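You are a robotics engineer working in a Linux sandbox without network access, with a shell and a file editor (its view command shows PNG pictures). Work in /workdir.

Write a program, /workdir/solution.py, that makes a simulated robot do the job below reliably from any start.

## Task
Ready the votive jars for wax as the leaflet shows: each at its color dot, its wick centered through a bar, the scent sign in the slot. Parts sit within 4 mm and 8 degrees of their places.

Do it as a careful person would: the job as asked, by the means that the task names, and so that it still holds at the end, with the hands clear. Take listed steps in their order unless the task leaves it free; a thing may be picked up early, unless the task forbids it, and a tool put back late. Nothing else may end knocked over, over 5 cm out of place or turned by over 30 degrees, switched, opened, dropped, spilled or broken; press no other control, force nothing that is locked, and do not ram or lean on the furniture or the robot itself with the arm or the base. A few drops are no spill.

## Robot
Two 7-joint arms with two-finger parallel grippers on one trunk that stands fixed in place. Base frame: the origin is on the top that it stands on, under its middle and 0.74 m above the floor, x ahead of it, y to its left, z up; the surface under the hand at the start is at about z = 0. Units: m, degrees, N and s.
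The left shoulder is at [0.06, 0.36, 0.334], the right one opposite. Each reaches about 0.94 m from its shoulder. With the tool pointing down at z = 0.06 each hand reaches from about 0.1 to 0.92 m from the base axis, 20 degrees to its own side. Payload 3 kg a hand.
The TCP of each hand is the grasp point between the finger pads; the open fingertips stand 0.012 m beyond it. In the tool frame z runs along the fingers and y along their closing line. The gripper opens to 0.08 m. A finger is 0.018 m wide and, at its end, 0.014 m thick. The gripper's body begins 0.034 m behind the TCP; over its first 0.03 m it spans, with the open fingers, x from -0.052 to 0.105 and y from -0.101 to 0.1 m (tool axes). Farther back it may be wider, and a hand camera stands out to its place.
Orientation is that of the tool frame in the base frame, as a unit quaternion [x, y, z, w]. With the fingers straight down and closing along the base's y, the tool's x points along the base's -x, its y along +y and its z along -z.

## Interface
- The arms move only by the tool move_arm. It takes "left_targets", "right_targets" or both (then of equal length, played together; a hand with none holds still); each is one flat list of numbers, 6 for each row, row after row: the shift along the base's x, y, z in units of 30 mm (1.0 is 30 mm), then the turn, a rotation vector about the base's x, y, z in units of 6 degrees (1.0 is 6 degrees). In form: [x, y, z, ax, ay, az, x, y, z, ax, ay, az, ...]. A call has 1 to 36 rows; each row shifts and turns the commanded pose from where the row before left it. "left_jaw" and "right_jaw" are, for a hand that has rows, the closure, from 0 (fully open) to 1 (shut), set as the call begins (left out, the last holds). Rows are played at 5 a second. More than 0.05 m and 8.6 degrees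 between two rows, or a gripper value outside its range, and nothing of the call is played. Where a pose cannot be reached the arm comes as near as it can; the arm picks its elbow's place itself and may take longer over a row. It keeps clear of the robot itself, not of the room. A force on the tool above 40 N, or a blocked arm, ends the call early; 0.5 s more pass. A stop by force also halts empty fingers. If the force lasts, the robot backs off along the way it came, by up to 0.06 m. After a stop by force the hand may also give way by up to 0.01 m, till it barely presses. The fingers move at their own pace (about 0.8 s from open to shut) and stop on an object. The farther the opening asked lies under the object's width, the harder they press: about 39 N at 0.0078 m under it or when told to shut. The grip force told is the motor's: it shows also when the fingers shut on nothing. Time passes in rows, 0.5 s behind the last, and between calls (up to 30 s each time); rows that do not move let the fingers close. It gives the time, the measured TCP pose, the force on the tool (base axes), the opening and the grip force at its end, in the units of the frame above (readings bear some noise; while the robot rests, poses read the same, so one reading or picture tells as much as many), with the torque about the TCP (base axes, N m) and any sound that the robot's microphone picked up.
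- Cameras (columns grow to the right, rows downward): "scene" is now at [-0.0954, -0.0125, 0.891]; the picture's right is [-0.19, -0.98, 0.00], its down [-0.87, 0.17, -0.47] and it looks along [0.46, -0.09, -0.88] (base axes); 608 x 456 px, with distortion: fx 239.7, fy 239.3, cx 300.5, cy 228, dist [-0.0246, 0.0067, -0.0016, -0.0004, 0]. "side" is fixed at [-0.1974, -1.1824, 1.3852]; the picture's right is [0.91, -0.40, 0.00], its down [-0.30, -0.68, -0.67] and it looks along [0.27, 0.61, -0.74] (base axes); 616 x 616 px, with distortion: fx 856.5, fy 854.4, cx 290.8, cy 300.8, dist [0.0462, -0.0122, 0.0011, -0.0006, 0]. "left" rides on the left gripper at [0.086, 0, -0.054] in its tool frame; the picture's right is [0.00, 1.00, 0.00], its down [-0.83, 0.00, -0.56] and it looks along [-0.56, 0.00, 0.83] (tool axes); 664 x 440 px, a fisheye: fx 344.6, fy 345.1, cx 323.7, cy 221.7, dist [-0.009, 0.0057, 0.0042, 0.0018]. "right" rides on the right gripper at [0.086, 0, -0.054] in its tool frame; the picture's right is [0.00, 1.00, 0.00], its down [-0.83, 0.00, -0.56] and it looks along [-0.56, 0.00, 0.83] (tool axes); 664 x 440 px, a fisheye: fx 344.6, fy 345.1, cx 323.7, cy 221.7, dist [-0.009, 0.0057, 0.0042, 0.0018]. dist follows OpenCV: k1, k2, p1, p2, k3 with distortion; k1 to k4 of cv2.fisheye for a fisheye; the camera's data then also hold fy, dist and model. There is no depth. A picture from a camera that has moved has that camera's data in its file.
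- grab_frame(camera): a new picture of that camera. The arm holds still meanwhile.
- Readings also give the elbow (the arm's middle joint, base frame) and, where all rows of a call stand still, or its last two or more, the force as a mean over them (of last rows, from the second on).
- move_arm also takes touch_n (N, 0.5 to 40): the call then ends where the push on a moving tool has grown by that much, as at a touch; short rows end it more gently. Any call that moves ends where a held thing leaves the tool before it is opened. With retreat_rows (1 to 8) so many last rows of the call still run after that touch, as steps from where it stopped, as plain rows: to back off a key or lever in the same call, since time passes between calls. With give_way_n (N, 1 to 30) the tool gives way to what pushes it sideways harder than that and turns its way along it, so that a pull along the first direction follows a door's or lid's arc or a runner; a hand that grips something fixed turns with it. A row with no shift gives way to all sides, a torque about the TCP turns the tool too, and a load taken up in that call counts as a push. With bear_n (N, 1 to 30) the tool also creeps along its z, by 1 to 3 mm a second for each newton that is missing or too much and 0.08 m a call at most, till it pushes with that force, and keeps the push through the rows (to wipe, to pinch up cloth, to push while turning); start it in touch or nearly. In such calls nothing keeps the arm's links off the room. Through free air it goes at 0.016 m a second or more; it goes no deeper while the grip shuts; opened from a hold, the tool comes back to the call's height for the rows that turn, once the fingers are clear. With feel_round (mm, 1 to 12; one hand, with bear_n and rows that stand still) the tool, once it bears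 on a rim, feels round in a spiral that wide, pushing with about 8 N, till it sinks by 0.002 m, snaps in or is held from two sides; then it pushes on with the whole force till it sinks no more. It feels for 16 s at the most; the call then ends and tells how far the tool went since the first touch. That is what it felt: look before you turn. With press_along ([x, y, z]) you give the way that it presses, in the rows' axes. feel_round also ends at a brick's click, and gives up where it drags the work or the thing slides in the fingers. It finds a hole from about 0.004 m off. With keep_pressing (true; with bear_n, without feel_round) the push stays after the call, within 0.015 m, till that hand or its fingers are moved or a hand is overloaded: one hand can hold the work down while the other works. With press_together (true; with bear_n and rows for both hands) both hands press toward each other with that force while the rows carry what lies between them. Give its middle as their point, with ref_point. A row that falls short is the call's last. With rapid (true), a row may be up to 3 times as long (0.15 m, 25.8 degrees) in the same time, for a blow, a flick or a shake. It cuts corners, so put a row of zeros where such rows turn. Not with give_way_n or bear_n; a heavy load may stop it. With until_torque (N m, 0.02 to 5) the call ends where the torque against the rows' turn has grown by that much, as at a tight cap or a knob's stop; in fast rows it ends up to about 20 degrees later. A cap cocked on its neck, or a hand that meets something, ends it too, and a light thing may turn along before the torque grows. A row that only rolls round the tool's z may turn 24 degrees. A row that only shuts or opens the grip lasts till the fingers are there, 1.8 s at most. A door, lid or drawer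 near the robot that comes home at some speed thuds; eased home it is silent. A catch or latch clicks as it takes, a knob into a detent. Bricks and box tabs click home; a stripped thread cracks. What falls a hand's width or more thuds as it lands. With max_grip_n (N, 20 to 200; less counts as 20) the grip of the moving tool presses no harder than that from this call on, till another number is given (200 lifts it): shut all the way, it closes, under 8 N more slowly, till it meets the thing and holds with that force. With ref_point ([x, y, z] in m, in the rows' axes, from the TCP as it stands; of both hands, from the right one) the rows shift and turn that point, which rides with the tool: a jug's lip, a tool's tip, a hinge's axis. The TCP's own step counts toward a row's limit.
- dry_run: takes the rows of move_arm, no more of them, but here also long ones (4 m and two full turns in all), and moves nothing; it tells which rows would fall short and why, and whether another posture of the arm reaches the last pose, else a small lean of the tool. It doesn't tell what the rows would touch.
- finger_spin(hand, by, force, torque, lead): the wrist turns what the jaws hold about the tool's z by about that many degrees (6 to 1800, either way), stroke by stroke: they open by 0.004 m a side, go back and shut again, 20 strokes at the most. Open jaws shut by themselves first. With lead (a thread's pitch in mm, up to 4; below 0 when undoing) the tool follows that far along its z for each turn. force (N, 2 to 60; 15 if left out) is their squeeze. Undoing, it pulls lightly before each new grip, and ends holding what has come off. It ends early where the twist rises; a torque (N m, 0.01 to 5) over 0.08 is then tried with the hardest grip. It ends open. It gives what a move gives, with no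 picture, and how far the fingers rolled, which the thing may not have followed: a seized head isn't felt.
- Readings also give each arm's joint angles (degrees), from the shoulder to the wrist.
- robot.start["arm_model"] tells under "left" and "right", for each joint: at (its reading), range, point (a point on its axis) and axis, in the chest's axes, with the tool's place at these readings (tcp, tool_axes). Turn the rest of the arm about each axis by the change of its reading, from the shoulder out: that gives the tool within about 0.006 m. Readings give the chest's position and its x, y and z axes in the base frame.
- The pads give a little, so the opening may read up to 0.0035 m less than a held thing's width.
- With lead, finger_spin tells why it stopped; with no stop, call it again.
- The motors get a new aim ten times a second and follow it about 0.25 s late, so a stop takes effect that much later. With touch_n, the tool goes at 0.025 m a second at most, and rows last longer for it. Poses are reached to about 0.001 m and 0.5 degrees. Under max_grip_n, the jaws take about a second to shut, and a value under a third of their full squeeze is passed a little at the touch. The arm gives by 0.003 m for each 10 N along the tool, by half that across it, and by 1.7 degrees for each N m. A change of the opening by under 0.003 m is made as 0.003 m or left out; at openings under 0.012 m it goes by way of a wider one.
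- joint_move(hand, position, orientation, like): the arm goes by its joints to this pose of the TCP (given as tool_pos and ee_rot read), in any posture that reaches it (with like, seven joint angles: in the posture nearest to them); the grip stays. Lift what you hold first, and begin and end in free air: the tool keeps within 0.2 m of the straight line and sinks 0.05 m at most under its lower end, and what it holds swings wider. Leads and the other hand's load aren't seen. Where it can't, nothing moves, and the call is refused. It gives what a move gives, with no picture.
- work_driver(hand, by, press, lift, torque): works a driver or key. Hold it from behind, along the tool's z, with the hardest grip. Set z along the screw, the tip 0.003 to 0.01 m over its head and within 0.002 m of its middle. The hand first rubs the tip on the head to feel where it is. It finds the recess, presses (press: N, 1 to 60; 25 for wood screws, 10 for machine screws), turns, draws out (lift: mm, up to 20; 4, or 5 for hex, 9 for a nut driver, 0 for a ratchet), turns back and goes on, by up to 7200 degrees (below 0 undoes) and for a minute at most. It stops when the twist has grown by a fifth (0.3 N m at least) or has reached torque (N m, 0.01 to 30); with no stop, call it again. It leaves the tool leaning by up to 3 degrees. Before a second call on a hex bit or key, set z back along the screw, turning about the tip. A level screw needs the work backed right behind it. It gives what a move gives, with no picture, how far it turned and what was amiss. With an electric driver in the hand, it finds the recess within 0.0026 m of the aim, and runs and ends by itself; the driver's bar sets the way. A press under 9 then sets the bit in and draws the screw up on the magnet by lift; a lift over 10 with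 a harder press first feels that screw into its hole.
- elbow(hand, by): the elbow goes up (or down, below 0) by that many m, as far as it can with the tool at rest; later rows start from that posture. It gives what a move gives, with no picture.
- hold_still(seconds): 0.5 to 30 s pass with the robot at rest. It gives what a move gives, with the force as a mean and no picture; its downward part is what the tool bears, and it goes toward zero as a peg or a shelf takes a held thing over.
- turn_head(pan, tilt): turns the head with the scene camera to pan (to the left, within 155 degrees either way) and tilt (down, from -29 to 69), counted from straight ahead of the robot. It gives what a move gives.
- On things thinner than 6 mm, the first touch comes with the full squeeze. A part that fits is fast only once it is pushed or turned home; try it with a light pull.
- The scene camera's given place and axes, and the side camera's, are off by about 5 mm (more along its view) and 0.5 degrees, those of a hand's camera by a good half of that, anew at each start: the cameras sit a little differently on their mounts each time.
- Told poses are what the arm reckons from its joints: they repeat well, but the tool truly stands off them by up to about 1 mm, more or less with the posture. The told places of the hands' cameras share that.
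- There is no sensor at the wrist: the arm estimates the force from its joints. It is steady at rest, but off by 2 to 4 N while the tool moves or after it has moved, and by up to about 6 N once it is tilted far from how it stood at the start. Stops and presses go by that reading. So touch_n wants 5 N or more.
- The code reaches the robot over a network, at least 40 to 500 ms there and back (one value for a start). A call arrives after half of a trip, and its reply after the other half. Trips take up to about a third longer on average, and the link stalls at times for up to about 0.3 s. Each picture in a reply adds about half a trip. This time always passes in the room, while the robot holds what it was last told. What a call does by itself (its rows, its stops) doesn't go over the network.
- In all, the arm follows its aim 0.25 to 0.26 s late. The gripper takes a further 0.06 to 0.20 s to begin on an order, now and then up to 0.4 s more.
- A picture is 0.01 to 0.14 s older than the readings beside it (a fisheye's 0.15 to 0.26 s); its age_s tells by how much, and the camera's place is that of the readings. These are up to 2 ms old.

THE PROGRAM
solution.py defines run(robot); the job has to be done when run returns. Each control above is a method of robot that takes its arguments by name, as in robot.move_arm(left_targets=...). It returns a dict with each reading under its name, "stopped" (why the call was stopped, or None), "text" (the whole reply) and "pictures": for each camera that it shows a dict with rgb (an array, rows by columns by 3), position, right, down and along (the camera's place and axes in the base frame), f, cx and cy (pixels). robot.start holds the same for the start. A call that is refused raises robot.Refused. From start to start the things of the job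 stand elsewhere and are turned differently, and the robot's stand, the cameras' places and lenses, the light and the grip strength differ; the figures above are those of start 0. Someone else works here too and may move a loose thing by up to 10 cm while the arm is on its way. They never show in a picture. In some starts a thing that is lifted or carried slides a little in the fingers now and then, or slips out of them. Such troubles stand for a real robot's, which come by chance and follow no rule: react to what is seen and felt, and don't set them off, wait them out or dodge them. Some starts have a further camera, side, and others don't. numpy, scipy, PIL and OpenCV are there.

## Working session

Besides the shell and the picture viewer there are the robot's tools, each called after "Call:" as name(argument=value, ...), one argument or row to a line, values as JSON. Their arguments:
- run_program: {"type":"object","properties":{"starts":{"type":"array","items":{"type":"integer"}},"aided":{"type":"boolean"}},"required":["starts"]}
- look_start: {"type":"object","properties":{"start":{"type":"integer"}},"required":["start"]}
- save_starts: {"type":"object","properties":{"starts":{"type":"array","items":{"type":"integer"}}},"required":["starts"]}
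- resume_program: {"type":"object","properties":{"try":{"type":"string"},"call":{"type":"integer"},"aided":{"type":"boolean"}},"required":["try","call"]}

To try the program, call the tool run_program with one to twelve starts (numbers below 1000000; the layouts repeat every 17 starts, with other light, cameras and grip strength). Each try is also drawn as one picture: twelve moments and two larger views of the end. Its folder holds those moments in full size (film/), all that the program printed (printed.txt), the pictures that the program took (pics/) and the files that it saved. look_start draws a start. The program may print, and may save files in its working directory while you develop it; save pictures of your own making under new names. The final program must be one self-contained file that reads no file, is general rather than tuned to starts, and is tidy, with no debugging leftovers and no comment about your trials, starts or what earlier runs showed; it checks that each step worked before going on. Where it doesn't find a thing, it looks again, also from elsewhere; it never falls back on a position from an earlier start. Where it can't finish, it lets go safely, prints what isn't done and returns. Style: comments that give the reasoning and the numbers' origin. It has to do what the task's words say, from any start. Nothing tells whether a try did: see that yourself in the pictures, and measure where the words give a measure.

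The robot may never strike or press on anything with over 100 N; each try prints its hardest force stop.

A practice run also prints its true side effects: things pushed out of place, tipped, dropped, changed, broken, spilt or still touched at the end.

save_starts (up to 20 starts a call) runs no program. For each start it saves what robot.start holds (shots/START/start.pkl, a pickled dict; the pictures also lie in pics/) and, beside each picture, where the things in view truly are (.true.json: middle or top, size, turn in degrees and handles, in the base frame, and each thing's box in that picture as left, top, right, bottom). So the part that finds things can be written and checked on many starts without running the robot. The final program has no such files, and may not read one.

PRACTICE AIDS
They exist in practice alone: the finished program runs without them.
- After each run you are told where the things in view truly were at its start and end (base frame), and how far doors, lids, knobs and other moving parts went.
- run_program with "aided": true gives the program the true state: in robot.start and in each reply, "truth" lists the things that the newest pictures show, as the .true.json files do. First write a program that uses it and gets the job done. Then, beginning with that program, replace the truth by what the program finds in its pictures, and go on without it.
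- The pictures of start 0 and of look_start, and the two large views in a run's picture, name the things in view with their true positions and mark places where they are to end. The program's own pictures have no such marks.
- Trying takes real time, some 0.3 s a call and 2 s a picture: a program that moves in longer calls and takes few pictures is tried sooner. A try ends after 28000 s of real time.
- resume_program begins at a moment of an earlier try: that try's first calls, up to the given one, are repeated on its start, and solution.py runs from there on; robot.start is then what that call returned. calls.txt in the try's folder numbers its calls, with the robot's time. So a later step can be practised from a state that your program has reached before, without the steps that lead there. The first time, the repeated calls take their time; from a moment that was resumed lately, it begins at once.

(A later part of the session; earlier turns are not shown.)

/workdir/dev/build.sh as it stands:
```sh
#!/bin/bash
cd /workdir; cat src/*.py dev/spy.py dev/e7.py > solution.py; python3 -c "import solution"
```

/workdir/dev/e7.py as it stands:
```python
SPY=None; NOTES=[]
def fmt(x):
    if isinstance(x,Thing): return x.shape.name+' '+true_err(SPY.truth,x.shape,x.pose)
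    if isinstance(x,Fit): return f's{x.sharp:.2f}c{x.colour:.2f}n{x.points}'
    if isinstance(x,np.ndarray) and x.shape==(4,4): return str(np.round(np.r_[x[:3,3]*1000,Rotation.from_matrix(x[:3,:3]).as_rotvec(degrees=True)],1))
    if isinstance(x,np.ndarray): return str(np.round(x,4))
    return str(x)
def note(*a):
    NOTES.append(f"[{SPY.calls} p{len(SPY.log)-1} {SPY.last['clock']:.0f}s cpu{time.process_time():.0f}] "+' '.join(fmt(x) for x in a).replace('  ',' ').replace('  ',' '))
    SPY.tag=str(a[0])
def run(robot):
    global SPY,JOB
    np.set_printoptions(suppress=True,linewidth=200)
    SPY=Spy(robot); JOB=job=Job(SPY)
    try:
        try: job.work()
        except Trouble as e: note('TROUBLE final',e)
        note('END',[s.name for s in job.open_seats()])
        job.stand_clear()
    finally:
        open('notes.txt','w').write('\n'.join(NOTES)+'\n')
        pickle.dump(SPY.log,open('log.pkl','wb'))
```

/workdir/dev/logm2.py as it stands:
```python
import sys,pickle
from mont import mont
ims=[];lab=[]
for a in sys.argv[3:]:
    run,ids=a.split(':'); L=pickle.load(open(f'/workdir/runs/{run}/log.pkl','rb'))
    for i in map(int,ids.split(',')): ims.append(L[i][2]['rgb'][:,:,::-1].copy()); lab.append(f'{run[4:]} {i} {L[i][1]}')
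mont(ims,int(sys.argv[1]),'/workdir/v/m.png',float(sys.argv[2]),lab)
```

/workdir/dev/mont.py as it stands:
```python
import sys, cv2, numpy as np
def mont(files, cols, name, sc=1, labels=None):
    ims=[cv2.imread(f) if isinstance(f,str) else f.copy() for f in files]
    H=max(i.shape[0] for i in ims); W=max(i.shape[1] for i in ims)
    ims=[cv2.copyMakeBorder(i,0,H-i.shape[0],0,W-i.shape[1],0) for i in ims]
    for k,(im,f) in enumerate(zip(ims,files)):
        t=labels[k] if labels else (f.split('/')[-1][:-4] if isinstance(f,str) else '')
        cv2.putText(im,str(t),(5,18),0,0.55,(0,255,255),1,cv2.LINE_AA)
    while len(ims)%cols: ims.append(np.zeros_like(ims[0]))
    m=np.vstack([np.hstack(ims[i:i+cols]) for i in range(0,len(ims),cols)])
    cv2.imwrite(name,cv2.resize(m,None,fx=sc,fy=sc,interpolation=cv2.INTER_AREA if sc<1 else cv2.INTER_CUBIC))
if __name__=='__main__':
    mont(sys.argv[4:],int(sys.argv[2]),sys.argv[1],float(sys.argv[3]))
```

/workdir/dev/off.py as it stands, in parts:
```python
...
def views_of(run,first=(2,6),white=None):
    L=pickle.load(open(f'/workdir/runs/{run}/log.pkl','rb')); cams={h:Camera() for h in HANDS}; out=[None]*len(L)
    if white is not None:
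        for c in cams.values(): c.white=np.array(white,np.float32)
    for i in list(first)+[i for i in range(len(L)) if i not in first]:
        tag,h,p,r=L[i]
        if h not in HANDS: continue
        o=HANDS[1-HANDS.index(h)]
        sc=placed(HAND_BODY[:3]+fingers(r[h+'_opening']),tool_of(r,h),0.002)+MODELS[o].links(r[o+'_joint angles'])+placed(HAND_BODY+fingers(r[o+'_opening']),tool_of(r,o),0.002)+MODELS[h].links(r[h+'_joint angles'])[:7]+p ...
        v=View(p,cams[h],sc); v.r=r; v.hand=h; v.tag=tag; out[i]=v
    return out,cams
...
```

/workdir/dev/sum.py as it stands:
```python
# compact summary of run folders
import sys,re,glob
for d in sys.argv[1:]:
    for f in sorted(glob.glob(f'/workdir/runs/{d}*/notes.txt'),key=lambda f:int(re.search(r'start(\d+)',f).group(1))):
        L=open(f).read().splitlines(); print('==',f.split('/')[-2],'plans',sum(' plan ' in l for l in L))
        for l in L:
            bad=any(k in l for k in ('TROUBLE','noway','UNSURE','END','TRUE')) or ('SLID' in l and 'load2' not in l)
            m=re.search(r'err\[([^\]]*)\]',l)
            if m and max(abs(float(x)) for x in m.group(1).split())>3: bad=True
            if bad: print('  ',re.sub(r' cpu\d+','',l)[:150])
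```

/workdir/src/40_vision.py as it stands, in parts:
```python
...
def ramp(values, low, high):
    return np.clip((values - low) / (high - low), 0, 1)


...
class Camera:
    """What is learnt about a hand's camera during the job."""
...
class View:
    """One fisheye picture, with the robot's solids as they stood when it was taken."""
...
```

```bash
cd /workdir; cat src/50_arm.py
```

```text
# ----------------------------------------------------------------------------
# Moving an arm
# ----------------------------------------------------------------------------

class Trouble(Exception):
    """A step did not work; the message tells what was seen or felt."""


class NoWay(Trouble):
    """No free way was found, and nothing has moved."""


TRAVEL_GAP = 0.016      # kept from everything in free air: pose errors and cut corners
ROW_LENGTH, ROW_TURN = 0.04, 8.0        # a row may have 0.05 m and 8.6 degrees
HOVER = 0.05            # this far back from a grip, the fingertips are clear of the thing
PARTS_HEIGHT = 0.12     # no part reaches higher, even a wick that stands on the tray
SHIFT_UNIT, TURN_UNIT, MOST_ROWS = 0.03, 6.0, 36


def rows_between(poses):
    shifts = np.diff(poses[:, :3, 3], axis=0) / SHIFT_UNIT
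    turns = Rotation.from_matrix(poses[1:, :3, :3] @ poses[:-1, :3, :3].transpose(0, 2, 1))
    return np.hstack([shifts, turns.as_rotvec(degrees=True) / TURN_UNIT])


def straight(start, goal, step):
    """Poses on the straight line, both ends included."""
    distance, angle = apart(start, goal)
    shares = np.linspace(0, 1, 1 + max(1, math.ceil(max(distance / step, angle / ROW_TURN))))
    spin = Rotation.from_matrix(goal[:3, :3] @ start[:3, :3].T).as_rotvec()
    poses = np.tile(start, (len(shares), 1, 1))
    poses[:, :3, :3] = Rotation.from_rotvec(np.outer(shares, spin)).as_matrix() @ start[:3, :3]
    poses[:, :3, 3] += np.outer(shares, goal[:3, 3] - start[:3, 3])
    return poses


class Arm:
    def __init__(self, bench, hand):
        self.bench, self.hand = bench, hand
        start = bench.robot.start
        told = start["arm_model"][hand]
        self.model = ArmModel(told, start["chest position"])
        self.pose = pose_of(self.model.chest + told["tcp"],
                            Rotation.from_matrix(np.array(told["tool_axes"]).T).as_matrix())
        self.mount = inverse(self.pose) @ camera_pose(start["pictures"][hand])
        self.camera = Camera()
        self.load, self.grip = None, None   # what is held, and its pose in the tool frame
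        self.width, self.source = 0.0, None     # the width held, and where the load stood
        self.way_out = None                 # from among things, the pose in free air
        self.at_rest = True
        self.parked_solids = []

    def reading(self, name):
        return self.bench.readings[f"{self.hand}_{name}"]

    @property
    def opening(self):
        return self.reading("opening")

    def holds(self):
        """The pads give a little, and empty fingers read about 0."""
        return max(self.width - 0.0035, 0.001) < self.opening < self.width + 0.002

    def own_solids(self):
        links = self.model.links(self.reading("joint angles"))
        return links + placed(HAND_BODY + fingers(self.opening), self.pose)

    def carried(self):
        load = placed(self.load.shape.solids, self.grip) if self.load else []
        return HAND_BODY + fingers(self.opening) + load

    def judge(self, poses, carried, obstacles, enough=0.03):
        """Ease and least gap of arm, hand and load at each pose."""
        ease, gaps = self.model.room(poses, obstacles, enough)
        hand = clearance(poses, carried, obstacles + self.model.pedestal, enough)
        return ease, np.minimum(gaps, hand)

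    def grade(self, poses, opening, obstacles, rise, planning=True):
        """What it costs to work at each pose: infinite where it can't be done.

        An empty hand comes and goes along its fingers; a load goes straight up or down by rise.
        A plan keeps some room in reserve, since a thing is never held just as planned.
        """
        # Fingers at most 80 degrees from straight down, closing nearly level.
        down, least_ease, least_gap = (0.17, 0.05, 0.003) if planning else (0.07, -0.1, 0.0005)
        costs = np.where((-poses[:, 2, 2] > down) & (np.abs(poses[:, 2, 1]) < 0.3), 0, np.inf)
        for up, back in ((0, 0), (0, HOVER), (rise, 0), (0, HOVER / 2), (rise / 2, 0)):
            index = np.flatnonzero(np.isfinite(costs))
            if not len(index):
                break
            trial = shift(z=up) @ poses[index] @ shift(z=-back)
            ease, gaps = self.judge(trial, HAND_BODY, obstacles, 0.02)
            tips = clearance(trial, fingers(opening), obstacles, 0.005)
            cost = 1.5 * (1 - ease) ** 2 + 2.5 * (1 - gaps / 0.02) ** 2 + (1 - tips / 0.005) ** 2 / 2
            cost[(ease < least_ease) | (gaps < least_gap) | (tips < least_gap - 0.0023)] = np.inf
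            costs[index] = np.maximum(costs[index], cost)
        return costs

    # Ways are planned in (radius, azimuth, height, yaw against the azimuth, pitch, roll)
    # about the shoulder. A line in these goes round the pedestal and winds no joint up.

    def _polar(self, pose):
        x, y, z, yaw, pitch, roll = states_of(pose)[0]
        offset = (x, y) - self.model.shoulder[:2]
        return np.array([norm(offset), heading(offset), z, wrap(yaw - heading(offset)), pitch, roll])

    def _poses(self, polar):
        radius, azimuth, z, yaw, pitch, roll = np.atleast_2d(polar).T
        x = self.model.shoulder[0] + radius * np.cos(np.radians(azimuth))
        y = self.model.shoulder[1] + radius * np.sin(np.radians(azimuth))
        return tool_poses(np.stack([x, y, z, yaw + azimuth, pitch, roll], 1))

    @staticmethod
    def _extent(a, b):
        """Upper bounds of the tool's travel and turn between polar states."""
        step = b - a
        arc = np.maximum(a[..., 0], b[..., 0]) * np.radians(step[..., 1])
        return (np.sqrt(step[..., 0] ** 2 + arc ** 2 + step[..., 2] ** 2),
                np.hypot(step[..., 1] + step[..., 3], step[..., 4]) + np.abs(step[..., 5]))

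    def _leg(self, a, b, step, angle):
        travel, turning = self._extent(a, b)
        return self._poses(np.linspace(a, b, 1 + max(1, math.ceil(max(travel / step,
                                                                      turning / angle)))))

    def route(self, start, goal, carried, obstacles):
        """The shortest free chain of polar states over a few likely ones, or None."""
        ends = np.array([self._polar(start), self._polar(goal)])
        nodes = list(ends)
        for height in (0.07, 0.11, 0.15, 0.2, 0.27, 0.36, 0.46):
            for radius, azimuth, z, yaw, pitch, roll in ends:
                if height > z - 0.02:
                    nodes += [(radius, azimuth, height, yaw, pitch, roll),
                              (np.clip(radius, 0.36, 0.5), azimuth, height, yaw, pitch / 2, 0)]
            middle = ends.mean(0)
            nodes += [(radius, middle[1], height, middle[3], middle[4], 0)
                      for radius in (0.28, 0.38, 0.5)]
        nodes = np.array(nodes, float)
        end_poses = self._poses(ends)
        end_ease, end_gaps = self.judge(end_poses, carried, obstacles)
        if end_ease[1] < -0.1 or end_gaps[1] < 0:
            return None

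        def is_free(poses):
            # Either end may be tighter than free air; the demand grows away from it.
            away = norm(poses[:, None, :3, 3] - end_poses[:, :3, 3])
            ease, gaps = self.judge(poses, carried, obstacles, TRAVEL_GAP)
            return ((gaps >= np.minimum(TRAVEL_GAP, (end_gaps - 0.002 + away / 8).min(1)))
                    & (ease >= np.minimum(0.1, (end_ease - 0.1 + away).min(1))))

        nodes = np.vstack([ends, nodes[2:][is_free(self._poses(nodes[2:]))]])
        travel, turning = self._extent(nodes[:, None], nodes[None])
        costs = np.hypot(travel, turning * ROW_LENGTH / ROW_TURN / 2) + 0.02
        proven = set()
        for _ in range(120):
            totals, before = dijkstra(costs, indices=0, return_predecessors=True)
            if np.isinf(totals[1]):
                break
            chain = [1]
            while chain[0]:
                chain.insert(0, before[chain[0]])
            for leg in zip(chain, chain[1:]):
                if leg not in proven and not is_free(self._leg(*nodes[list(leg)], 0.015, 6)).all():
                    costs[leg] = costs[leg[::-1]] = np.inf
                    break
                proven.add(leg)
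            else:
                return nodes[chain]
        return None

    def reaches(self, poses):
        """Asks the robot whether it could follow these poses from where it stands."""
        keep = np.unique(np.linspace(0, len(poses) - 1, MOST_ROWS).round().astype(int))
        rows = rows_between(np.concatenate([[self.pose], poses[keep]]))
        reply = self.bench.robot.dry_run(**{f"{self.hand}_targets": rows.ravel().tolist()})
        return not any("fall short" in key for key in reply)

    def play(self, rows, **options):
        """Plays rows; returns why the robot stopped early, if it did."""
        stopped = None
        for first in range(0, len(rows), MOST_ROWS):
            part = np.ravel(rows[first:first + MOST_ROWS]).tolist()
            self.at_rest = False
            self.bench.readings = self.bench.robot.move_arm(**{f"{self.hand}_targets": part},
                                                            **options)
            self.pose = pose_of(self.reading("tool_pos"),
                                Rotation.from_quat(self.reading("ee_rot")).as_matrix())
            stopped = self.bench.readings["stopped"]
            if stopped:
                break
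        return stopped

    def slide(self, goal, step=0.02, **options):
        """Goes straight to a pose; returns why it stopped early, if it did."""
        return self.play(rows_between(straight(self.pose, goal, step)), **options)

    def come_out(self):
        if self.way_out is not None:
            self.slide(self.way_out, 0.012)
            self.way_out = None

    def rise_clear(self):
        """Goes straight up till the hand is above anything that may stand on the table."""
        self.come_out()
        lowest = min(apply(self.pose @ solid.pose, solid.samples)[:, 2].min() - solid.pad
                     for solid in self.carried())
        if lowest < PARTS_HEIGHT + TRAVEL_GAP:
            self.slide(shift(z=PARTS_HEIGHT + TRAVEL_GAP - lowest) @ self.pose)

    def travel(self, goal, opening=None):
        """Goes to a pose through free air, with the empty fingers going to an opening."""
        self.come_out()
        carried = self.carried() + (fingers(opening) if opening is not None else [])
        chain = self.route(self.pose, goal, carried, self.bench.obstacles(self))
        if chain is None:
            raise NoWay(f"the {self.hand} hand has no free way")
        # Each leg repeats the pose before it: that row of rest keeps the corner sharp.
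        step = ROW_LENGTH * (0.7 if self.load else 1)
        poses = np.concatenate([self._leg(a, b, step, ROW_TURN) for a, b in zip(chain, chain[1:])])
        if not self.reaches(poses[1:]):
            raise NoWay(f"the {self.hand} arm would fall short")
        options = {} if opening is None else {f"{self.hand}_jaw": 1 - opening / FULL_OPENING}
        stopped = self.play(rows_between(poses), **options)
        distance, angle = apart(self.pose, goal)
        if stopped or distance > 0.008 or angle > 3:
            raise Trouble(f"the {self.hand} hand ended {1000 * distance:.0f} mm and "
                          f"{angle:.0f} degrees off its goal ({stopped or 'no stop'})")

    def set_fingers(self, opening, **options):
        """The rows of rest cover the gripper's delay and its slow, force-limited closing."""
        options[f"{self.hand}_jaw"] = float(np.clip(1 - opening / FULL_OPENING, 0, 1))
        self.play(np.zeros((7 if opening == 0 else 3, 6)), **options)

    def look(self):
        """A picture at rest. It is up to 0.26 s old, and the arm as much behind its aim."""
        if not self.at_rest:
            self.bench.readings = self.bench.robot.hold_still(seconds=0.5)
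            self.at_rest = True
        picture = self.bench.robot.grab_frame(camera=self.hand)["pictures"][self.hand]
        # The camera's place is told more finely than the tool's.
        self.pose = camera_pose(picture) @ inverse(self.mount)
        other = self.bench.other(self)
        screens = placed(HAND_BODY[:3] + fingers(self.opening), self.pose, 0.001)
        screens += self.model.links(self.reading("joint angles"))
        screens += placed(other.own_solids(), np.eye(4), 0.002)
        screens += placed(self.model.pedestal + other.model.pedestal + HEAD_POST, np.eye(4), 0.006)
        return View(picture, self.camera, screens)

    def pose_to_see(self, point, distance, yaw, pitch):
        """The tool's pose that shows a point in the open upper part of the picture."""
        pose = tool_poses((0, 0, 0, yaw, pitch, 0))[0]
        seen = apply(pose @ self.mount, distance * unit(np.array([0, -0.1, 1])))
        return shift(*point - seen) @ pose

    @property
    def parking_pose(self):
        """High in front of the shoulder, so that the other arm passes below."""
        return tool_poses((*self.model.shoulder[:2] + (0.30, 0), 0.52, 0, 30, 0))[0]

    @property
    def is_parked(self):
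        return apart(self.pose, self.parking_pose)[0] < 0.02

    def park(self):
        if not self.is_parked:
            self.travel(self.parking_pose)
        self.parked_solids = self.own_solids()
```

```bash
cd /workdir/dev; python3 logm2.py 4 0.6 015_start19:34,35,36,37,48,49,50,51,62,63,64,65,69,70,71,72
```

```text
(no output)
```

View /workdir/v/m.png

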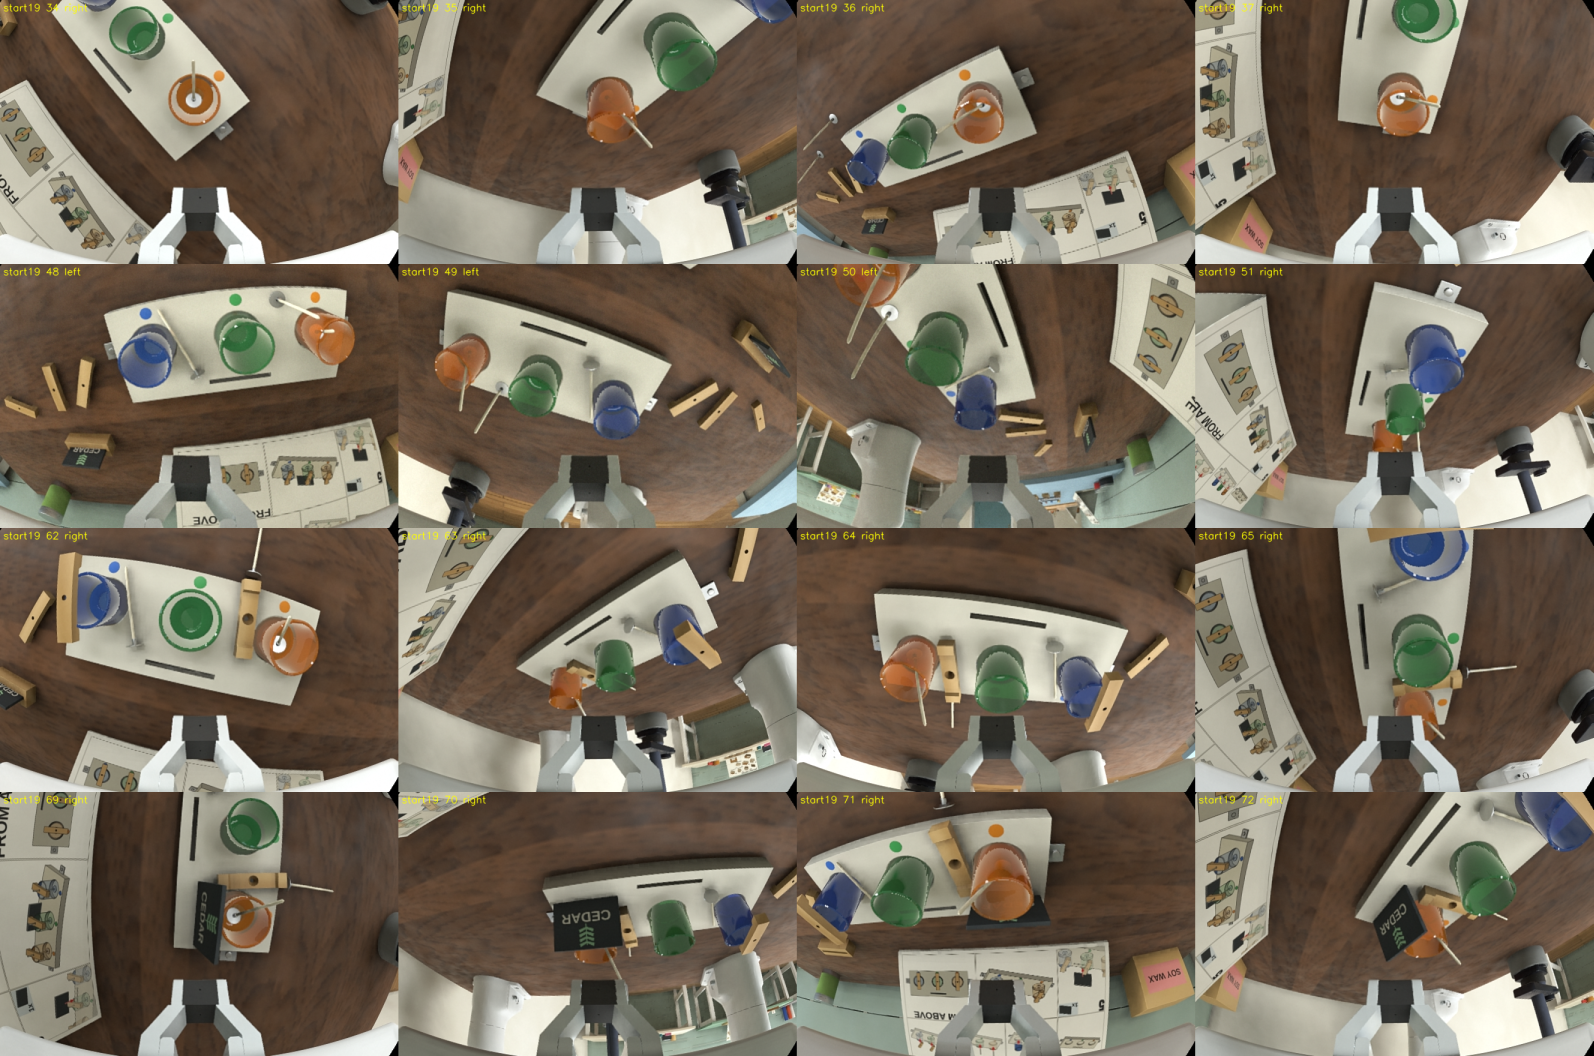

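```bash
cd /workdir; dev/build.sh; tail -20 solution.py | head -8; df -h . | tail -1; du -sh runs
```

```text
    if isinstance(x,Thing): return x.shape.name+' '+true_err(SPY.truth,x.shape,x.pose)
    if isinstance(x,Fit): return f's{x.sharp:.2f}c{x.colour:.2f}n{x.points}'
    if isinstance(x,np.ndarray) and x.shape==(4,4): return str(np.round(np.r_[x[:3,3]*1000,Rotation.from_matrix(x[:3,:3]).as_rotvec(degrees=True)],1))
    if isinstance(x,np.ndarray): return str(np.round(x,4))
    return str(x)
def note(*a):
    NOTES.append(f"[{SPY.calls} p{len(SPY.log)-1} {SPY.last['clock']:.0f}s cpu{time.process_time():.0f}] "+' '.join(fmt(x) for x in a).replace('  ',' ').replace('  ',' '))
    SPY.tag=str(a[0])
/dev/vda        252G  3.4G   78G   5% /
1.9G	runs
```

Call:
run_program(
  starts=[0,1,5,6,7,8],
  aided=true,
)

```text
start 0: the program ran to its end; ended at 596 s after 404 calls; force stops 0; side effects: none; picture: runs/016_start0/film.png
truly, at the start (base frame, m): amber votive jar middle [0.437, 0.102, 0.031], turned -127.0 degrees; tabbed wick middle [0.215, -0.281, 0.045], turned -99.0 degrees; wick bar middle [0.391, -0.345, 0.007], turned -16.0 degrees; green votive jar middle [0.487, 0.253, 0.031], turned -95.0 degrees; tabbed wick middle [0.319, -0.404, 0.045], turned -128.0 degrees; wick bar middle [0.471, -0.432, 0.007], turned -48.0 degrees; blue votive jar middle [0.238, 0.131, 0.031], turned -57.0 degrees; tabbed wick middle [0.195, -0.4, 0.006], turned -110.0 degrees; wick bar middle [0.438, -0.507, 0.007], turned 6.0 degrees; scent sign middle [0.548, -0.323, 0.038], turned -95.0 degrees; leaflet middle [0.64, 0.004, 0.133], turned -87.0 degrees; sign block middle [0.548, -0.323, 0.013], turned -95.0 degrees; scent oil tin middle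 [0.699, -0.62, 0.055], turned 0.0 degrees
truly, at the end (base frame, m): amber votive jar middle [0.35, -0.02, 0.041], turned -142.0 degrees; tabbed wick middle [0.35, -0.22, 0.063], turned -104.0 degrees; wick bar middle [0.349, -0.02, 0.075], turned 0.0 degrees; green votive jar middle [0.349, -0.12, 0.041], turned -95.0 degrees; tabbed wick middle [0.35, -0.021, 0.063], turned -168.0 degrees; wick bar middle [0.349, -0.22, 0.075], turned -1.0 degrees; blue votive jar middle [0.35, -0.22, 0.041], turned -27.0 degrees; tabbed wick middle [0.35, -0.12, 0.063], turned 68.0 degrees; wick bar middle [0.35, -0.119, 0.075], turned 0.0 degrees; scent sign middle [0.407, -0.119, 0.04], turned -90.0 degrees

start 1: the program ran to its end; ended at 431 s after 325 calls; force stops 0; side effects: none; picture: runs/016_start1/film.png
truly, at the start (base frame, m): amber votive jar middle [0.169, -0.034, 0.031], turned 176.0 degrees; tabbed wick middle [0.183, -0.389, 0.045], turned -88.0 degrees; wick bar middle [0.484, -0.375, 0.007], turned 22.0 degrees; green votive jar middle [0.515, 0.101, 0.031], turned 23.0 degrees; tabbed wick middle [0.381, -0.517, 0.045], turned -88.0 degrees; wick bar middle [0.324, -0.464, 0.007], turned 14.0 degrees; blue votive jar middle [0.106, 0.154, 0.031], turned 42.0 degrees; tabbed wick middle [0.221, -0.458, 0.045], turned -86.0 degrees; wick bar middle [0.565, -0.509, 0.007], turned -80.0 degrees; scent sign middle [0.462, -0.492, 0.038], turned -82.0 degrees; sign block middle [0.462, -0.492, 0.013], turned -82.0 degrees; leaflet middle [0.645, -0.22, 0.133], turned -91.0 degrees; soy wax box middle [0.689, 0.28, 0.07], turned -84.0 degrees; scent oil tin middle [0.699, -0.72, 0.055], turned 0.0 degrees
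truly, at the end (base frame, m): amber votive jar middle [0.35, -0.12, 0.041], turned 176.0 degrees; tabbed wick middle [0.35, -0.32, 0.063], turned -83.0 degrees; wick bar middle [0.349, -0.22, 0.075], turned 0.0 degrees; green votive jar middle [0.349, -0.22, 0.041], turned 15.0 degrees; tabbed wick middle [0.348, -0.22, 0.063], turned -82.0 degrees; wick bar middle [0.349, -0.12, 0.075], turned 1.0 degrees; blue votive jar middle [0.349, -0.32, 0.041], turned 27.0 degrees; tabbed wick middle [0.349, -0.121, 0.063], turned -58.0 degrees; wick bar middle [0.349, -0.32, 0.075], turned 0.0 degrees; scent sign middle [0.407, -0.219, 0.04], turned 90.0 degrees

start 5: the program ran to its end; ended at 580 s after 422 calls; force stops 0; side effects: none; picture: runs/016_start5/film.png
truly, at the start (base frame, m): amber votive jar middle [0.295, 0.233, 0.031], turned 83.0 degrees; tabbed wick middle [0.186, -0.185, 0.045], turned -123.0 degrees; wick bar middle [0.373, -0.229, 0.007], turned -19.0 degrees; green votive jar middle [0.428, 0.224, 0.031], turned 39.0 degrees; tabbed wick middle [0.248, -0.253, 0.045], turned -62.0 degrees; wick bar middle [0.336, -0.282, 0.007], turned -1.0 degrees; blue votive jar middle [0.105, 0.237, 0.031], turned -134.0 degrees; tabbed wick middle [0.123, -0.241, 0.045], turned -63.0 degrees; wick bar middle [0.345, -0.382, 0.007], turned -170.0 degrees; scent sign middle [0.45, -0.324, 0.038], turned -81.0 degrees; scent oil tin middle [0.699, -0.52, 0.055], turned 0.0 degrees; leaflet middle [0.591, -0.086, 0.133], turned -91.0 degrees; sign block middle [0.45, -0.324, 0.013], turned -81.0 degrees
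truly, at the end (base frame, m): amber votive jar middle [0.349, 0.08, 0.041], turned 128.0 degrees; tabbed wick middle [0.349, -0.121, 0.063], turned -125.0 degrees; wick bar middle [0.35, 0.08, 0.075], turned 0.0 degrees; green votive jar middle [0.349, -0.021, 0.041], turned 39.0 degrees; tabbed wick middle [0.349, 0.081, 0.063], turned -53.0 degrees; wick bar middle [0.35, -0.121, 0.075], turned 0.0 degrees; blue votive jar middle [0.348, -0.12, 0.041], turned 136.0 degrees; tabbed wick middle [0.35, -0.02, 0.063], turned -92.0 degrees; wick bar middle [0.349, -0.019, 0.075], turned 180.0 degrees; scent sign middle [0.407, -0.019, 0.04], turned 90.0 degrees

start 6: the program ran to its end; ended at 623 s after 408 calls; force stops 0; side effects: none; picture: runs/016_start6/film.png
truly, at the start (base frame, m): amber votive jar middle [0.363, 0.299, 0.031], turned 146.0 degrees; tabbed wick middle [0.256, -0.092, 0.045], turned -107.0 degrees; wick bar middle [0.335, -0.117, 0.007], turned -1.0 degrees; green votive jar middle [0.533, 0.392, 0.031], turned 81.0 degrees; tabbed wick middle [0.179, -0.175, 0.045], turned -54.0 degrees; wick bar middle [0.356, -0.174, 0.007], turned 146.0 degrees; blue votive jar middle [0.363, 0.402, 0.031], turned 100.0 degrees; tabbed wick middle [0.311, -0.278, 0.045], turned -62.0 degrees; wick bar middle [0.419, -0.268, 0.007], turned 79.0 degrees; scent sign middle [0.462, -0.134, 0.038], turned -83.0 degrees; leaflet middle [0.612, 0.113, 0.133], turned -87.0 degrees; sign block middle [0.462, -0.134, 0.013], turned -83.0 degrees; scent oil tin middle [0.699, -0.42, 0.055], turned 0.0 degrees; soy wax box middle [0.689, 0.58, 0.07], turned -84.0 degrees
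truly, at the end (base frame, m): amber votive jar middle [0.349, 0.18, 0.041], turned 175.0 degrees; tabbed wick middle [0.348, 0.08, 0.063], turned -109.0 degrees; wick bar middle [0.349, 0.179, 0.075], turned -180.0 degrees; green votive jar middle [0.349, 0.08, 0.041], turned 6.0 degrees; tabbed wick middle [0.349, 0.18, 0.063], turned -52.0 degrees; wick bar middle [0.349, 0.079, 0.075], turned -180.0 degrees; blue votive jar middle [0.349, -0.02, 0.041], turned 70.0 degrees; tabbed wick middle [0.349, -0.021, 0.063], turned -63.0 degrees; wick bar middle [0.373, -0.158, 0.007], turned 156.0 degrees; scent sign middle [0.462, -0.134, 0.038], turned -83.0 degrees

start 7: the program ran to its end; ended at 567 s after 356 calls; force stops 0; side effects: none; picture: runs/016_start7/film.png
truly, at the start (base frame, m): amber votive jar middle [0.407, 0.286, 0.031], turned -69.0 degrees; tabbed wick middle [0.255, -0.138, 0.045], turned -104.0 degrees; wick bar middle [0.56, -0.079, 0.007], turned 162.0 degrees; green votive jar middle [0.391, 0.379, 0.031], turned -75.0 degrees; tabbed wick middle [0.309, -0.256, 0.045], turned -107.0 degrees; wick bar middle [0.326, -0.19, 0.007], turned 35.0 degrees; blue votive jar middle [0.237, 0.267, 0.031], turned -86.0 degrees; tabbed wick middle [0.142, -0.186, 0.045], turned -86.0 degrees; wick bar middle [0.401, -0.297, 0.007], turned -25.0 degrees; scent sign middle [0.496, -0.206, 0.038], turned -63.0 degrees; leaflet middle [0.624, 0.21, 0.133], turned -79.0 degrees; sign block middle [0.496, -0.206, 0.013], turned -63.0 degrees; scent oil tin middle [0.699, -0.42, 0.055], turned 0.0 degrees
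truly, at the end (base frame, m): amber votive jar middle [0.349, 0.18, 0.041], turned -69.0 degrees; tabbed wick middle [0.349, 0.18, 0.063], turned -113.0 degrees; wick bar middle [0.35, 0.08, 0.075], turned -180.0 degrees; green votive jar middle [0.35, 0.08, 0.041], turned -90.0 degrees; tabbed wick middle [0.35, 0.081, 0.063], turned -108.0 degrees; wick bar middle [0.35, 0.179, 0.075], turned -180.0 degrees; blue votive jar middle [0.349, -0.021, 0.041], turned -56.0 degrees; tabbed wick middle [0.349, -0.02, 0.063], turned -83.0 degrees; wick bar middle [0.35, -0.022, 0.075], turned -180.0 degrees; scent sign middle [0.407, 0.08, 0.04], turned 90.0 degrees

start 8: the program ran to its end; ended at 584 s after 381 calls; force stops 0; side effects: none; picture: runs/016_start8/film.png
truly, at the start (base frame, m): amber votive jar middle [0.185, 0.2, 0.031], turned -112.0 degrees; tabbed wick middle [0.167, -0.031, 0.045], turned -88.0 degrees; wick bar middle [0.373, -0.142, 0.007], turned 34.0 degrees; green votive jar middle [0.424, 0.366, 0.031], turned 88.0 degrees; tabbed wick middle [0.278, -0.191, 0.045], turned -117.0 degrees; wick bar middle [0.351, -0.211, 0.007], turned -11.0 degrees; blue votive jar middle [0.275, 0.398, 0.031], turned -30.0 degrees; tabbed wick middle [0.189, -0.278, 0.045], turned -67.0 degrees; wick bar middle [0.42, -0.393, 0.007], turned -157.0 degrees; scent sign middle [0.454, -0.223, 0.038], turned -101.0 degrees; sign block middle [0.454, -0.223, 0.013], turned -101.0 degrees; leaflet middle [0.621, 0.009, 0.133], turned -93.0 degrees; scent oil tin middle [0.699, -0.42, 0.055], turned 0.0 degrees; soy wax box middle [0.689, 0.58, 0.07], turned -84.0 degrees
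truly, at the end (base frame, m): amber votive jar middle [0.349, 0.181, 0.041], turned -112.0 degrees; tabbed wick middle [0.349, 0.181, 0.063], turned -83.0 degrees; wick bar middle [0.349, 0.08, 0.075], turned -180.0 degrees; green votive jar middle [0.349, 0.08, 0.041], turned 88.0 degrees; tabbed wick middle [0.348, 0.08, 0.063], turned -117.0 degrees; wick bar middle [0.35, -0.02, 0.075], turned 0.0 degrees; blue votive jar middle [0.349, -0.019, 0.041], turned -31.0 degrees; tabbed wick middle [0.349, -0.019, 0.063], turned -57.0 degrees; wick bar middle [0.349, 0.18, 0.075], turned -180.0 degrees; scent sign middle [0.407, 0.081, 0.04], turned -90.0 degrees
```

```bash
cd /workdir; python3 dev/sum.py 016
```

```text
== 016_start0 plans 16
   [129 p26 213s] refit wick err[-0.7 -1.9 0.2] t95/96 s0.61c0.01n36 UNSURE
   [217 p44 333s] noway the left arm would fall short
   [218 p44 333s] noway the left arm would fall short
   [219 p44 333s] noway the left arm would fall short
   [402 p82 592s] END []
== 016_start1 plans 10
   [85 p18 114s] TRUE slide green [-1.7 1.4 0.4] tilt 1 at [ 0.348 -0.218 0.063]
   [85 p18 114s] load green jar err[-0.9 -1. -0.2] t1/1 s0.90c0.57n113 SLID [ 1.6 0.1 1.1 -0.1 0.9 -0. ] 0.0521
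   [207 p43 279s] TRUE slide tabbed [ 0.9 0.1 -2.3] tilt 1 at [ 0.349 -0.321 0.127]
   [323 p67 427s] END []
== 016_start5 plans 14
   [124 p25 173s] noway the right arm would fall short of the blue jar
   [143 p29 200s] TRUE slide blue [-1.9 -0.3 -0.6] tilt 0 at [ 0.348 -0.117 0.062]
   [420 p86 576s] END []
== 016_start6 plans 13
   [237 p50 352s] TRUE slide wick bar [1.1 0.3 1.5] tilt 2 at [0.35 0.08 0.121]
   [262 p55 392s] TRUE slide wick bar [ 1. 0.8 -2.1] tilt 3 at [0.351 0.178 0.119]
   [285 p59 424s] TROUBLE the left hand ended 208 mm and 72 degrees off its goal (stopped in row 4 (left hand): the held thing left the tool; the command
   [304 p63 446s] refit bar err[-17.8 47.8 -2. ] y26.5 t0/90 s0.11c-0.03n269 GONE
   [319 p66 481s] TROUBLE the left hand ended 38 mm and 40 degrees off its goal (stopped in row 11 (left hand): the held thing left the tool; the command
   [338 p70 503s] refit bar err[-11.7 4.4 -9. ] y44.7 t90/90 s0.12c-0.00n274 GONE
   [356 p74 540s] TRUE slide wick bar [-2. 1.9 -0.1] tilt 90 at [ 0.419 -0.316 0.052]
   [377 p78 574s] TROUBLE the bar can't be brought to its place as it is held
   [404 p83 617s] TROUBLE the right hand ended 137 mm and 22 degrees off its goal (stopped in row 9 (right hand): the held thing left the tool; the comma
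   [404 p83 617s] TROUBLE final the right hand ended 137 mm and 22 degrees off its goal (stopped in row 9 (right hand): the held thing left the tool; the
   [404 p83 617s] END ['bar on the blue jar', 'sign in the slot']
== 016_start7 plans 10
   [233 p48 384s] TRUE slide wick bar [1.9 0.6 0.2] tilt 0 at [0.348 0.181 0.119]
   [257 p53 423s] TRUE slide wick bar [ 1.4 2.2 -0.2] tilt 0 at [ 0.35 -0.022 0.121]
   [307 p63 504s] TRUE slide scent sign [-0.3 3. -4. ] tilt 6 at [0.407 0.08 0.058]
   [307 p63 504s] load sign err[ 0.5 -2.6 2.2] y0.5 t0/6 s1.00c1.00n37 SLID [-2. 0.1 1.6 -0. 0.2 0.1] 0.0041
   [354 p70 561s] END []
== 016_start8 plans 11
   [146 p30 228s] refit blue jar err[-5.9 7.8 1. ] t0/0 s0.67c0.83n93 s0.75c0.89n93 
   [151 p31 234s] refit blue jar err[-5.9 7.8 1. ] t0/0 s0.24c0.50n107 GONE
   [168 p35 258s] refit wick err[-3.1 -0.3 0.9] t0/0 s0.99c0.78n77 
   [226 p47 359s] refit wick err[-3.1 -1. -0.3] t0/0 s0.96c-0.08n55 
   [230 p48 365s] load wick err[-3.4 -0.4 -0.1] t1/0 s0.96c0.12n45 [ 0.5 0.9 0.2 -0.2 0.5 0.1] 0.0031
   [234 p49 371s] load wick err[-3.2 -1.3 0.1] t2/1 s0.96c0.24n49 [-2.1 0.2 0.1 0.2 2.2 -0.1] 0.0031
   [379 p76 578s] END []
```

```bash
cd /workdir; sed -E 's/ cpu[0-9]+//' runs/016_start6/notes.txt | awk '/plan bar/{f=1} f' | grep -v ' down \| tray ' | cut -c1-190; grep -n "left the tool" runs/016_start6/calls.txt | cut -c1-300
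```

```text
[213 p45 324s] plan bar 1.2 left [ 0.3459 -0.1679 0.0224 -33.8825 14.9959 -0.1872] -> [0.3488 0.0802 0.068 ]
[218 p46 328s] refit bar err[-0.7 0.9 1. ] y-0.0 t0/0 s1.00c1.00n58 
[218 p46 328s] refit bar err[-0.7 0.6 0.6] y0.3 t0/0 s1.00c1.00n64 
[218 p46 328s] refit bar err[-0.9 0.6 0.6] y-0.2 t0/0 s0.88c0.70n41 
[221 p47 332s] refit bar err[-0.6 0.8 0.8] y0.0 t0/0 s1.00c0.94n60 
[222 p47 336s] held [ 0.3 0. 1.1 0. -0.3 -0. ] 0.017
[225 p48 338s] load bar err[-0.4 1.2 0.2] y-0.2 t0/0 s1.00c0.92n46 [-0.3 1.1 -0.5 -0. -0.1 0.2] 0.017
[229 p49 344s] load bar err[-0.2 0.4 1.2] y-0.1 t0/0 s0.96c0.93n46 [ 0. 0. -0.1 0.1 0. 0. ] 0.017
[237 p50 352s] TRUE slide wick bar [1.1 0.3 1.5] tilt 2 at [0.35 0.08 0.121]
[237 p50 352s] load bar err[-0.9 0.6 -0. ] y-0.5 t0/2 s0.93c0.97n46 [-0. -0. -0.4 0. -0.2 -0.1] 0.017
[244 p51 364s] refit bar err[-0.1 0.9 0.1] y0.1 t0/0 s0.94c0.98n52 
[244 p51 364s] refit green jar err[-0.2 0.6 -0.2] t0/0 s0.94c0.45n81 
[244 p51 364s] plan bar 1.45 left [ 0.3021 -0.1159 0.0204 179.4565 29.9746 -0.3548] -> [0.3489 0.1802 0.068 ]
[249 p52 372s] refit bar err[-0.8 0.1 0.8] y0.3 t0/0 s1.00c1.00n58 
[249 p52 372s] refit bar err[-0.8 0.7 0.8] y0.3 t0/0 s0.97c0.80n61 
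[253 p53 377s] refit bar err[-0.9 0.1 0.8] y0.4 t0/0 s1.00c1.00n58 
[255 p53 381s] held [-0.9 -0. -0.8 -0. -0.3 -0. ] 0.0172
[258 p54 383s] load bar err[-0.9 -0.3 0.5] y0.4 t0/0 s0.98c0.97n45 [ 0.9 1.1 0.5 -0.1 0.3 0.1] 0.0172
[262 p55 392s] TRUE slide wick bar [ 1. 0.8 -2.1] tilt 3 at [0.351 0.178 0.119]
[262 p55 392s] held? s0.84c0.98n45 1.97 s1.00c0.98n45 2.3
[262 p55 392s] load bar err[-0.7 0.8 0.5] y-0.1 t2/3 s1.00c0.98n45 [ 0.1 0. 0.5 0. -2.5 -0. ] 0.0172
[270 p56 405s] refit bar err[-0.3 1. 0.2] y0.5 t0/0 s0.98c0.95n55 
[270 p56 405s] refit amber jar err[-0.3 0.3 -0.3] t0/0 s1.00c0.21n83 
[270 p56 405s] plan bar 1.61 left [ 0.4134 -0.2928 0.0223 -100.7369 -0.1084 -0.0339] -> [ 0.3488 -0.0198 0.068 ]
[275 p57 411s] refit bar err[-0.1 0.3 0.8] y0.1 t0/0 s1.00c1.00n58 
[279 p58 416s] refit bar err[-0.6 0.3 0.7] y0.1 t0/0 s1.00c0.90n58 
[280 p58 419s] held [ 0. 0. 0.5 0. 0.1 -0. ] 0.017
[283 p59 422s] load bar err[-0.4 0.7 1.2] y0.0 t0/0 s0.98c0.95n46 [-0. 1.1 -0.1 -0. 0.2 -0. ] 0.017
[285 p59 424s] TROUBLE the left hand ended 208 mm and 72 degrees off its goal (stopped in row 4 (left hand): the held thing left the tool; the commanded pose is now the measured one)
[304 p63 446s] refit blue jar err[-0.4 0.8 0.1] t0/0 s0.78c0.62n326 
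[304 p63 446s] refit sign err[-0.5 0.8 -0.4] y-0.4 t0/0 s0.98c0.92n185 
[304 p63 446s] refit wick err[-1.3 0.6 -0.9] t0/0 s0.99c0.73n81 
[304 p63 446s] refit bar err[-17.8 47.8 -2. ] y26.5 t0/90 s0.11c-0.03n269 GONE
[304 p63 446s] found bar err[-0.6 0.4 0.4] y-0.2 t90/90 s0.86c0.70n284
[304 p63 446s] plan bar 5.26 left [ 0.4179 -0.2691 0.0175 -99.247 -0.0722 -0.0493] -> [ 0.32 -0.2291 0.009 ]
[309 p64 467s] refit bar err[-0.5 0.4 0.3] y-0.3 t90/90 s0.96c0.97n57 
[313 p65 472s] refit bar err[-0.4 0.5 0.3] y-0.3 t90/90 s0.88c0.93n56 
[314 p65 475s] held [ 0. 0. -0.1 0. 0.1 -0. ] 0.0137
[317 p66 477s] load bar err[-0.3 0.4 0.1] y0.1 t90/90 s0.87c0.95n45 [-0.2 1.1 -0.2 -0.1 -0.1 -0.1] 0.0137
[319 p66 481s] TROUBLE the left hand ended 38 mm and 40 degrees off its goal (stopped in row 11 (left hand): the held thing left the tool; the commanded pose is now the measured one)
[338 p70 503s] refit sign err[-0.6 0.6 -0.3] y-0.1 t0/0 s0.98c0.93n210 
[338 p70 503s] refit bar err[-11.7 4.4 -9. ] y44.7 t90/90 s0.12c-0.00n274 GONE
[338 p70 503s] found bar err[-0.1 -0.1 0.4] y0.2 t90/90 s0.85c0.55n272
[338 p70 503s] plan bar 8.74 right [ 0.3703 -0.262 0.0163 -84.8576 30.0523 0.1083] -> [ 0.4264 -0.3137 0.042 ]
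[345 p71 522s] refit bar err[0.2 0.2 1. ] y0.3 t90/90 s0.94c0.78n65 
[348 p72 526s] refit bar err[ 0.3 -0. 1.2] y0.3 t90/90 s0.94c0.79n67 
[349 p72 529s] held [-0.3 -0. -0.6 -0. -0.2 0. ] 0.0137
[352 p73 532s] load bar err[-0.5 0.9 1.1] y0.0 t90/90 s0.95c0.73n57 [0.3 0.1 0.1 0.1 0.2 0.4] 0.0137
[356 p74 540s] TRUE slide wick bar [-2. 1.9 -0.1] tilt 90 at [ 0.419 -0.316 0.052]
[356 p74 540s] load bar err[ 0.8 -0.6 1.2] y-10.1 t90/90 s0.93c0.67n57 [-0.6 0. 0.7 -0. -0.6 -0.4] 0.0134
[364 p75 550s] refit bar err[0.1 0. 1. ] y16.0 t90/90 s0.98c0.81n62 
[364 p75 550s] plan bar 3.47 right [ 0.4091 -0.3269 0.0603 -134.9865 75.0065 0.0073] -> [ 0.48 -0.3201 0. ]
[370 p76 564s] refit bar err[-0.9 0.3 1.3] y-19.7 t90/90 s1.00c0.84n66 
[370 p76 564s] refit sign err[-0.3 0.7 -0.3] y-0.8 t0/0 s0.98c0.98n46 
[373 p77 568s] refit bar err[-0.9 0.4 1.7] y31.8 t90/90 s0.94c0.66n49 
[374 p77 572s] held [ 0.6 0. 1.1 0. -0.3 0. ] 0.017
[377 p78 574s] load bar err[-0.1 0.4 1.3] y-20.3 t90/90 s1.00c0.63n36 [-0. 0. -0.3 -0. -0.3 0. ] 0.017
[377 p78 574s] TROUBLE the bar can't be brought to its place as it is held
[382 p79 587s] load bar err[ 1. -0.8 1. ] y0.2 t0/1 s1.00c0.64n36 [ 0. 0. -0. -0.1 0. -0. ] 0.017
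[390 p80 596s] refit bar err[-0.1 0.8 1. ] y-0.3 t0/0 s0.99c0.85n67 
[390 p80 596s] plan bar 1.05 right [ 0.3433 -0.2827 0.0208 -45.3409 30.0003 0.0019] -> [ 0.3488 -0.0198 0.068 ]
[395 p81 604s] refit bar err[-0.5 0.9 1.2] y-0.3 t0/0 s1.00c1.00n58 
[398 p82 608s] refit bar err[-0.8 1.2 1.8] y-0.3 t0/0 s1.00c1.00n52 
[399 p82 612s] held [ 0.2 0. -0.5 0. -0.2 -0. ] 0.0176
[402 p83 614s] load bar err[-0.5 0.7 2.1] y-0.1 t0/0 s1.00c0.95n38 [-0.2 0.1 -0.3 0. 0.1 -0.1] 0.0176
[404 p83 617s] TROUBLE the right hand ended 137 mm and 22 degrees off its goal (stopped in row 9 (right hand): the held thing left the tool; the commanded pose is now the measured one)
[404 p83 617s] TROUBLE final the right hand ended 137 mm and 22 degrees off its goal (stopped in row 9 (right hand): the held thing left the tool; the commanded pose is now the measured one)
[404 p83 617s] END ['bar on the blue jar', 'sign in the slot']
```

```bash
cd /workdir; sed -E 's/ cpu[0-9]+//' runs/014_start4/notes.txt | awk '/plan bar/{f=1} f' | grep  ' plan \|TROUBLE\| held ' | cut -c1-190; sed -n 275,290p runs/016_start6/calls.txt | cut -c1-260
```

```text
[287 p60 447s] plan bar 0.74 right [ 0.5501 -0.39 0.0223 -2.6558 14.7886 0.1141] -> [ 0.3496 -0.1192 0.068 ]
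[296 p62 464s] held [-0. -0. -0.3 0. -0. -0. ] 0.0175
[310 p65 485s] plan bar 1.93 right [ 0.3624 -0.3401 0.0178 12.0344 29.9531 0.1281] -> [0.3496 0.0808 0.068 ]
[319 p67 498s] held [ 0.5 -0. 0.3 -0. -0.1 -0. ] 0.0175
[334 p70 521s] plan bar 2.05 left [ 0.371 -0.2541 0.0225 -5.0209 14.9318 -0.2197] -> [ 0.3496 -0.0192 0.068 ]
[345 p72 543s] held [-0.2 0. 0.4 0. 0. -0. ] 0.0175
[350 p73 548s] TROUBLE the left hand ended 159 mm and 4 degrees off its goal (stopped in row 7 (left hand): the held thing left the tool; the commanded pose is now the measured one)
[368 p77 575s] plan bar 5.57 left [ 0.323 -0.2155 0.0165 -152.2902 15.0231 0.0381] -> [ 0.22 -0.2668 0.009 ]
[378 p79 602s] held [ 0.1 -0. 0.3 -0. 0. -0. ] 0.0137
[393 p82 623s] plan bar 5.31 left [ 0.2565 -0.2602 0.0169 179.9262 -14.9981 0.0031] -> [0.1536 0.1286 0.042 ]
[404 p84 647s] held [ 0.7 0. -0. 0. -0.1 0. ] 0.0137
[409 p85 657s] TROUBLE the left hand ended 29 mm and 8 degrees off its goal (stopped in row 32 (left hand): the held thing left the tool; the commanded pose is now the measured one)
[428 p89 684s] plan bar 8.01 right [ 0.1972 0.0922 0.0159 -158.3866 30.1316 0.1016] -> [0.3464 0.2886 0.042 ]
[441 p91 715s] held [ 0.8 0. -0.2 0. -0.1 -0. ] 0.0137
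[455 p94 733s] plan bar 3.23 left [ 0.3333 0.277  0.0595 -134.3843 75.0065 0.0098] -> [0.44 0.3222 0. ]
[466 p96 756s] held [-0. 0. 0.8 -0. -0.1 -0. ] 0.0172
[481 p99 776s] plan bar 1.11 left [ 0.4624 0.346 0.0195 44.739 30.0007 -0.0008] -> [ 0.3496 -0.0192 0.068 ]
[492 p101 794s] held [-0.2 -0. -0.4 -0. 0. 0. ] 0.0175
[507 p104 817s] plan sign 2.3 left [ 0.4623 -0.2602 0.072 -88.1123 0.2221 0.3785] -> [ 0.4079 -0.0192 0.01 ]
[516 p106 831s] held [ 1.1 0. -0.1 0. 0.1 0. ] 0.0039
275 411.4 s grab_frame
276 412.4 s move_arm
277 415.0 s move_arm
278 416.1 s hold_still
279 416.2 s grab_frame
280 419.4 s move_arm
281 420.4 s move_arm
282 421.5 s hold_still
283 421.6 s grab_frame
284 422.1 s dry_run
285 423.6 s move_arm
286 425.2 s move_arm
287 426.9 s move_arm
288 427.9 s move_arm
289 428.2 s dry_run
290 430.0 s move_arm
```

```bash
cd /workdir/dev; cat > g0.py <<'E'
from off import *
ims=[]
for run,ids in (('015_start19',(34,36,48,49,50,43)),('015_start20',(40,41,42))):
    L=pickle.load(open(f'/workdir/runs/{run}/log.pkl','rb')); D=pickle.load(open(f'/workdir/runs/{run}/drops.pkl','rb'))
    for i in ids:
        tag,h,p,r=L[i]; c=Camera(); c.mount_error,c.white=D[0]['cams'][h]
        v=View(p,c,[]); image=v.image
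        total = image.sum(2) + 0.05
        red, yellow = (image[..., 0] - image[..., 1]) / total, (image[..., 1] - image[..., 2]) / total
        b=np.clip(image[...,2]*160,0,255).astype(np.uint8)
        d=np.abs(b.astype(np.float32)-cv2.medianBlur(b,15))/160
        thin=ramp(d,0.04,0.12)*ramp(-np.hypot(red,yellow),-0.14,-0.09)*ramp(image[...,2],0.3,0.42)
        ims.append(np.repeat((thin*255).astype(np.uint8)[...,None],3,2))
mont(ims,3,'/workdir/v/m.png',0.75,[str(i) for i in range(len(ims))])
E
python3 g0.py
```

```text
(no output)
```

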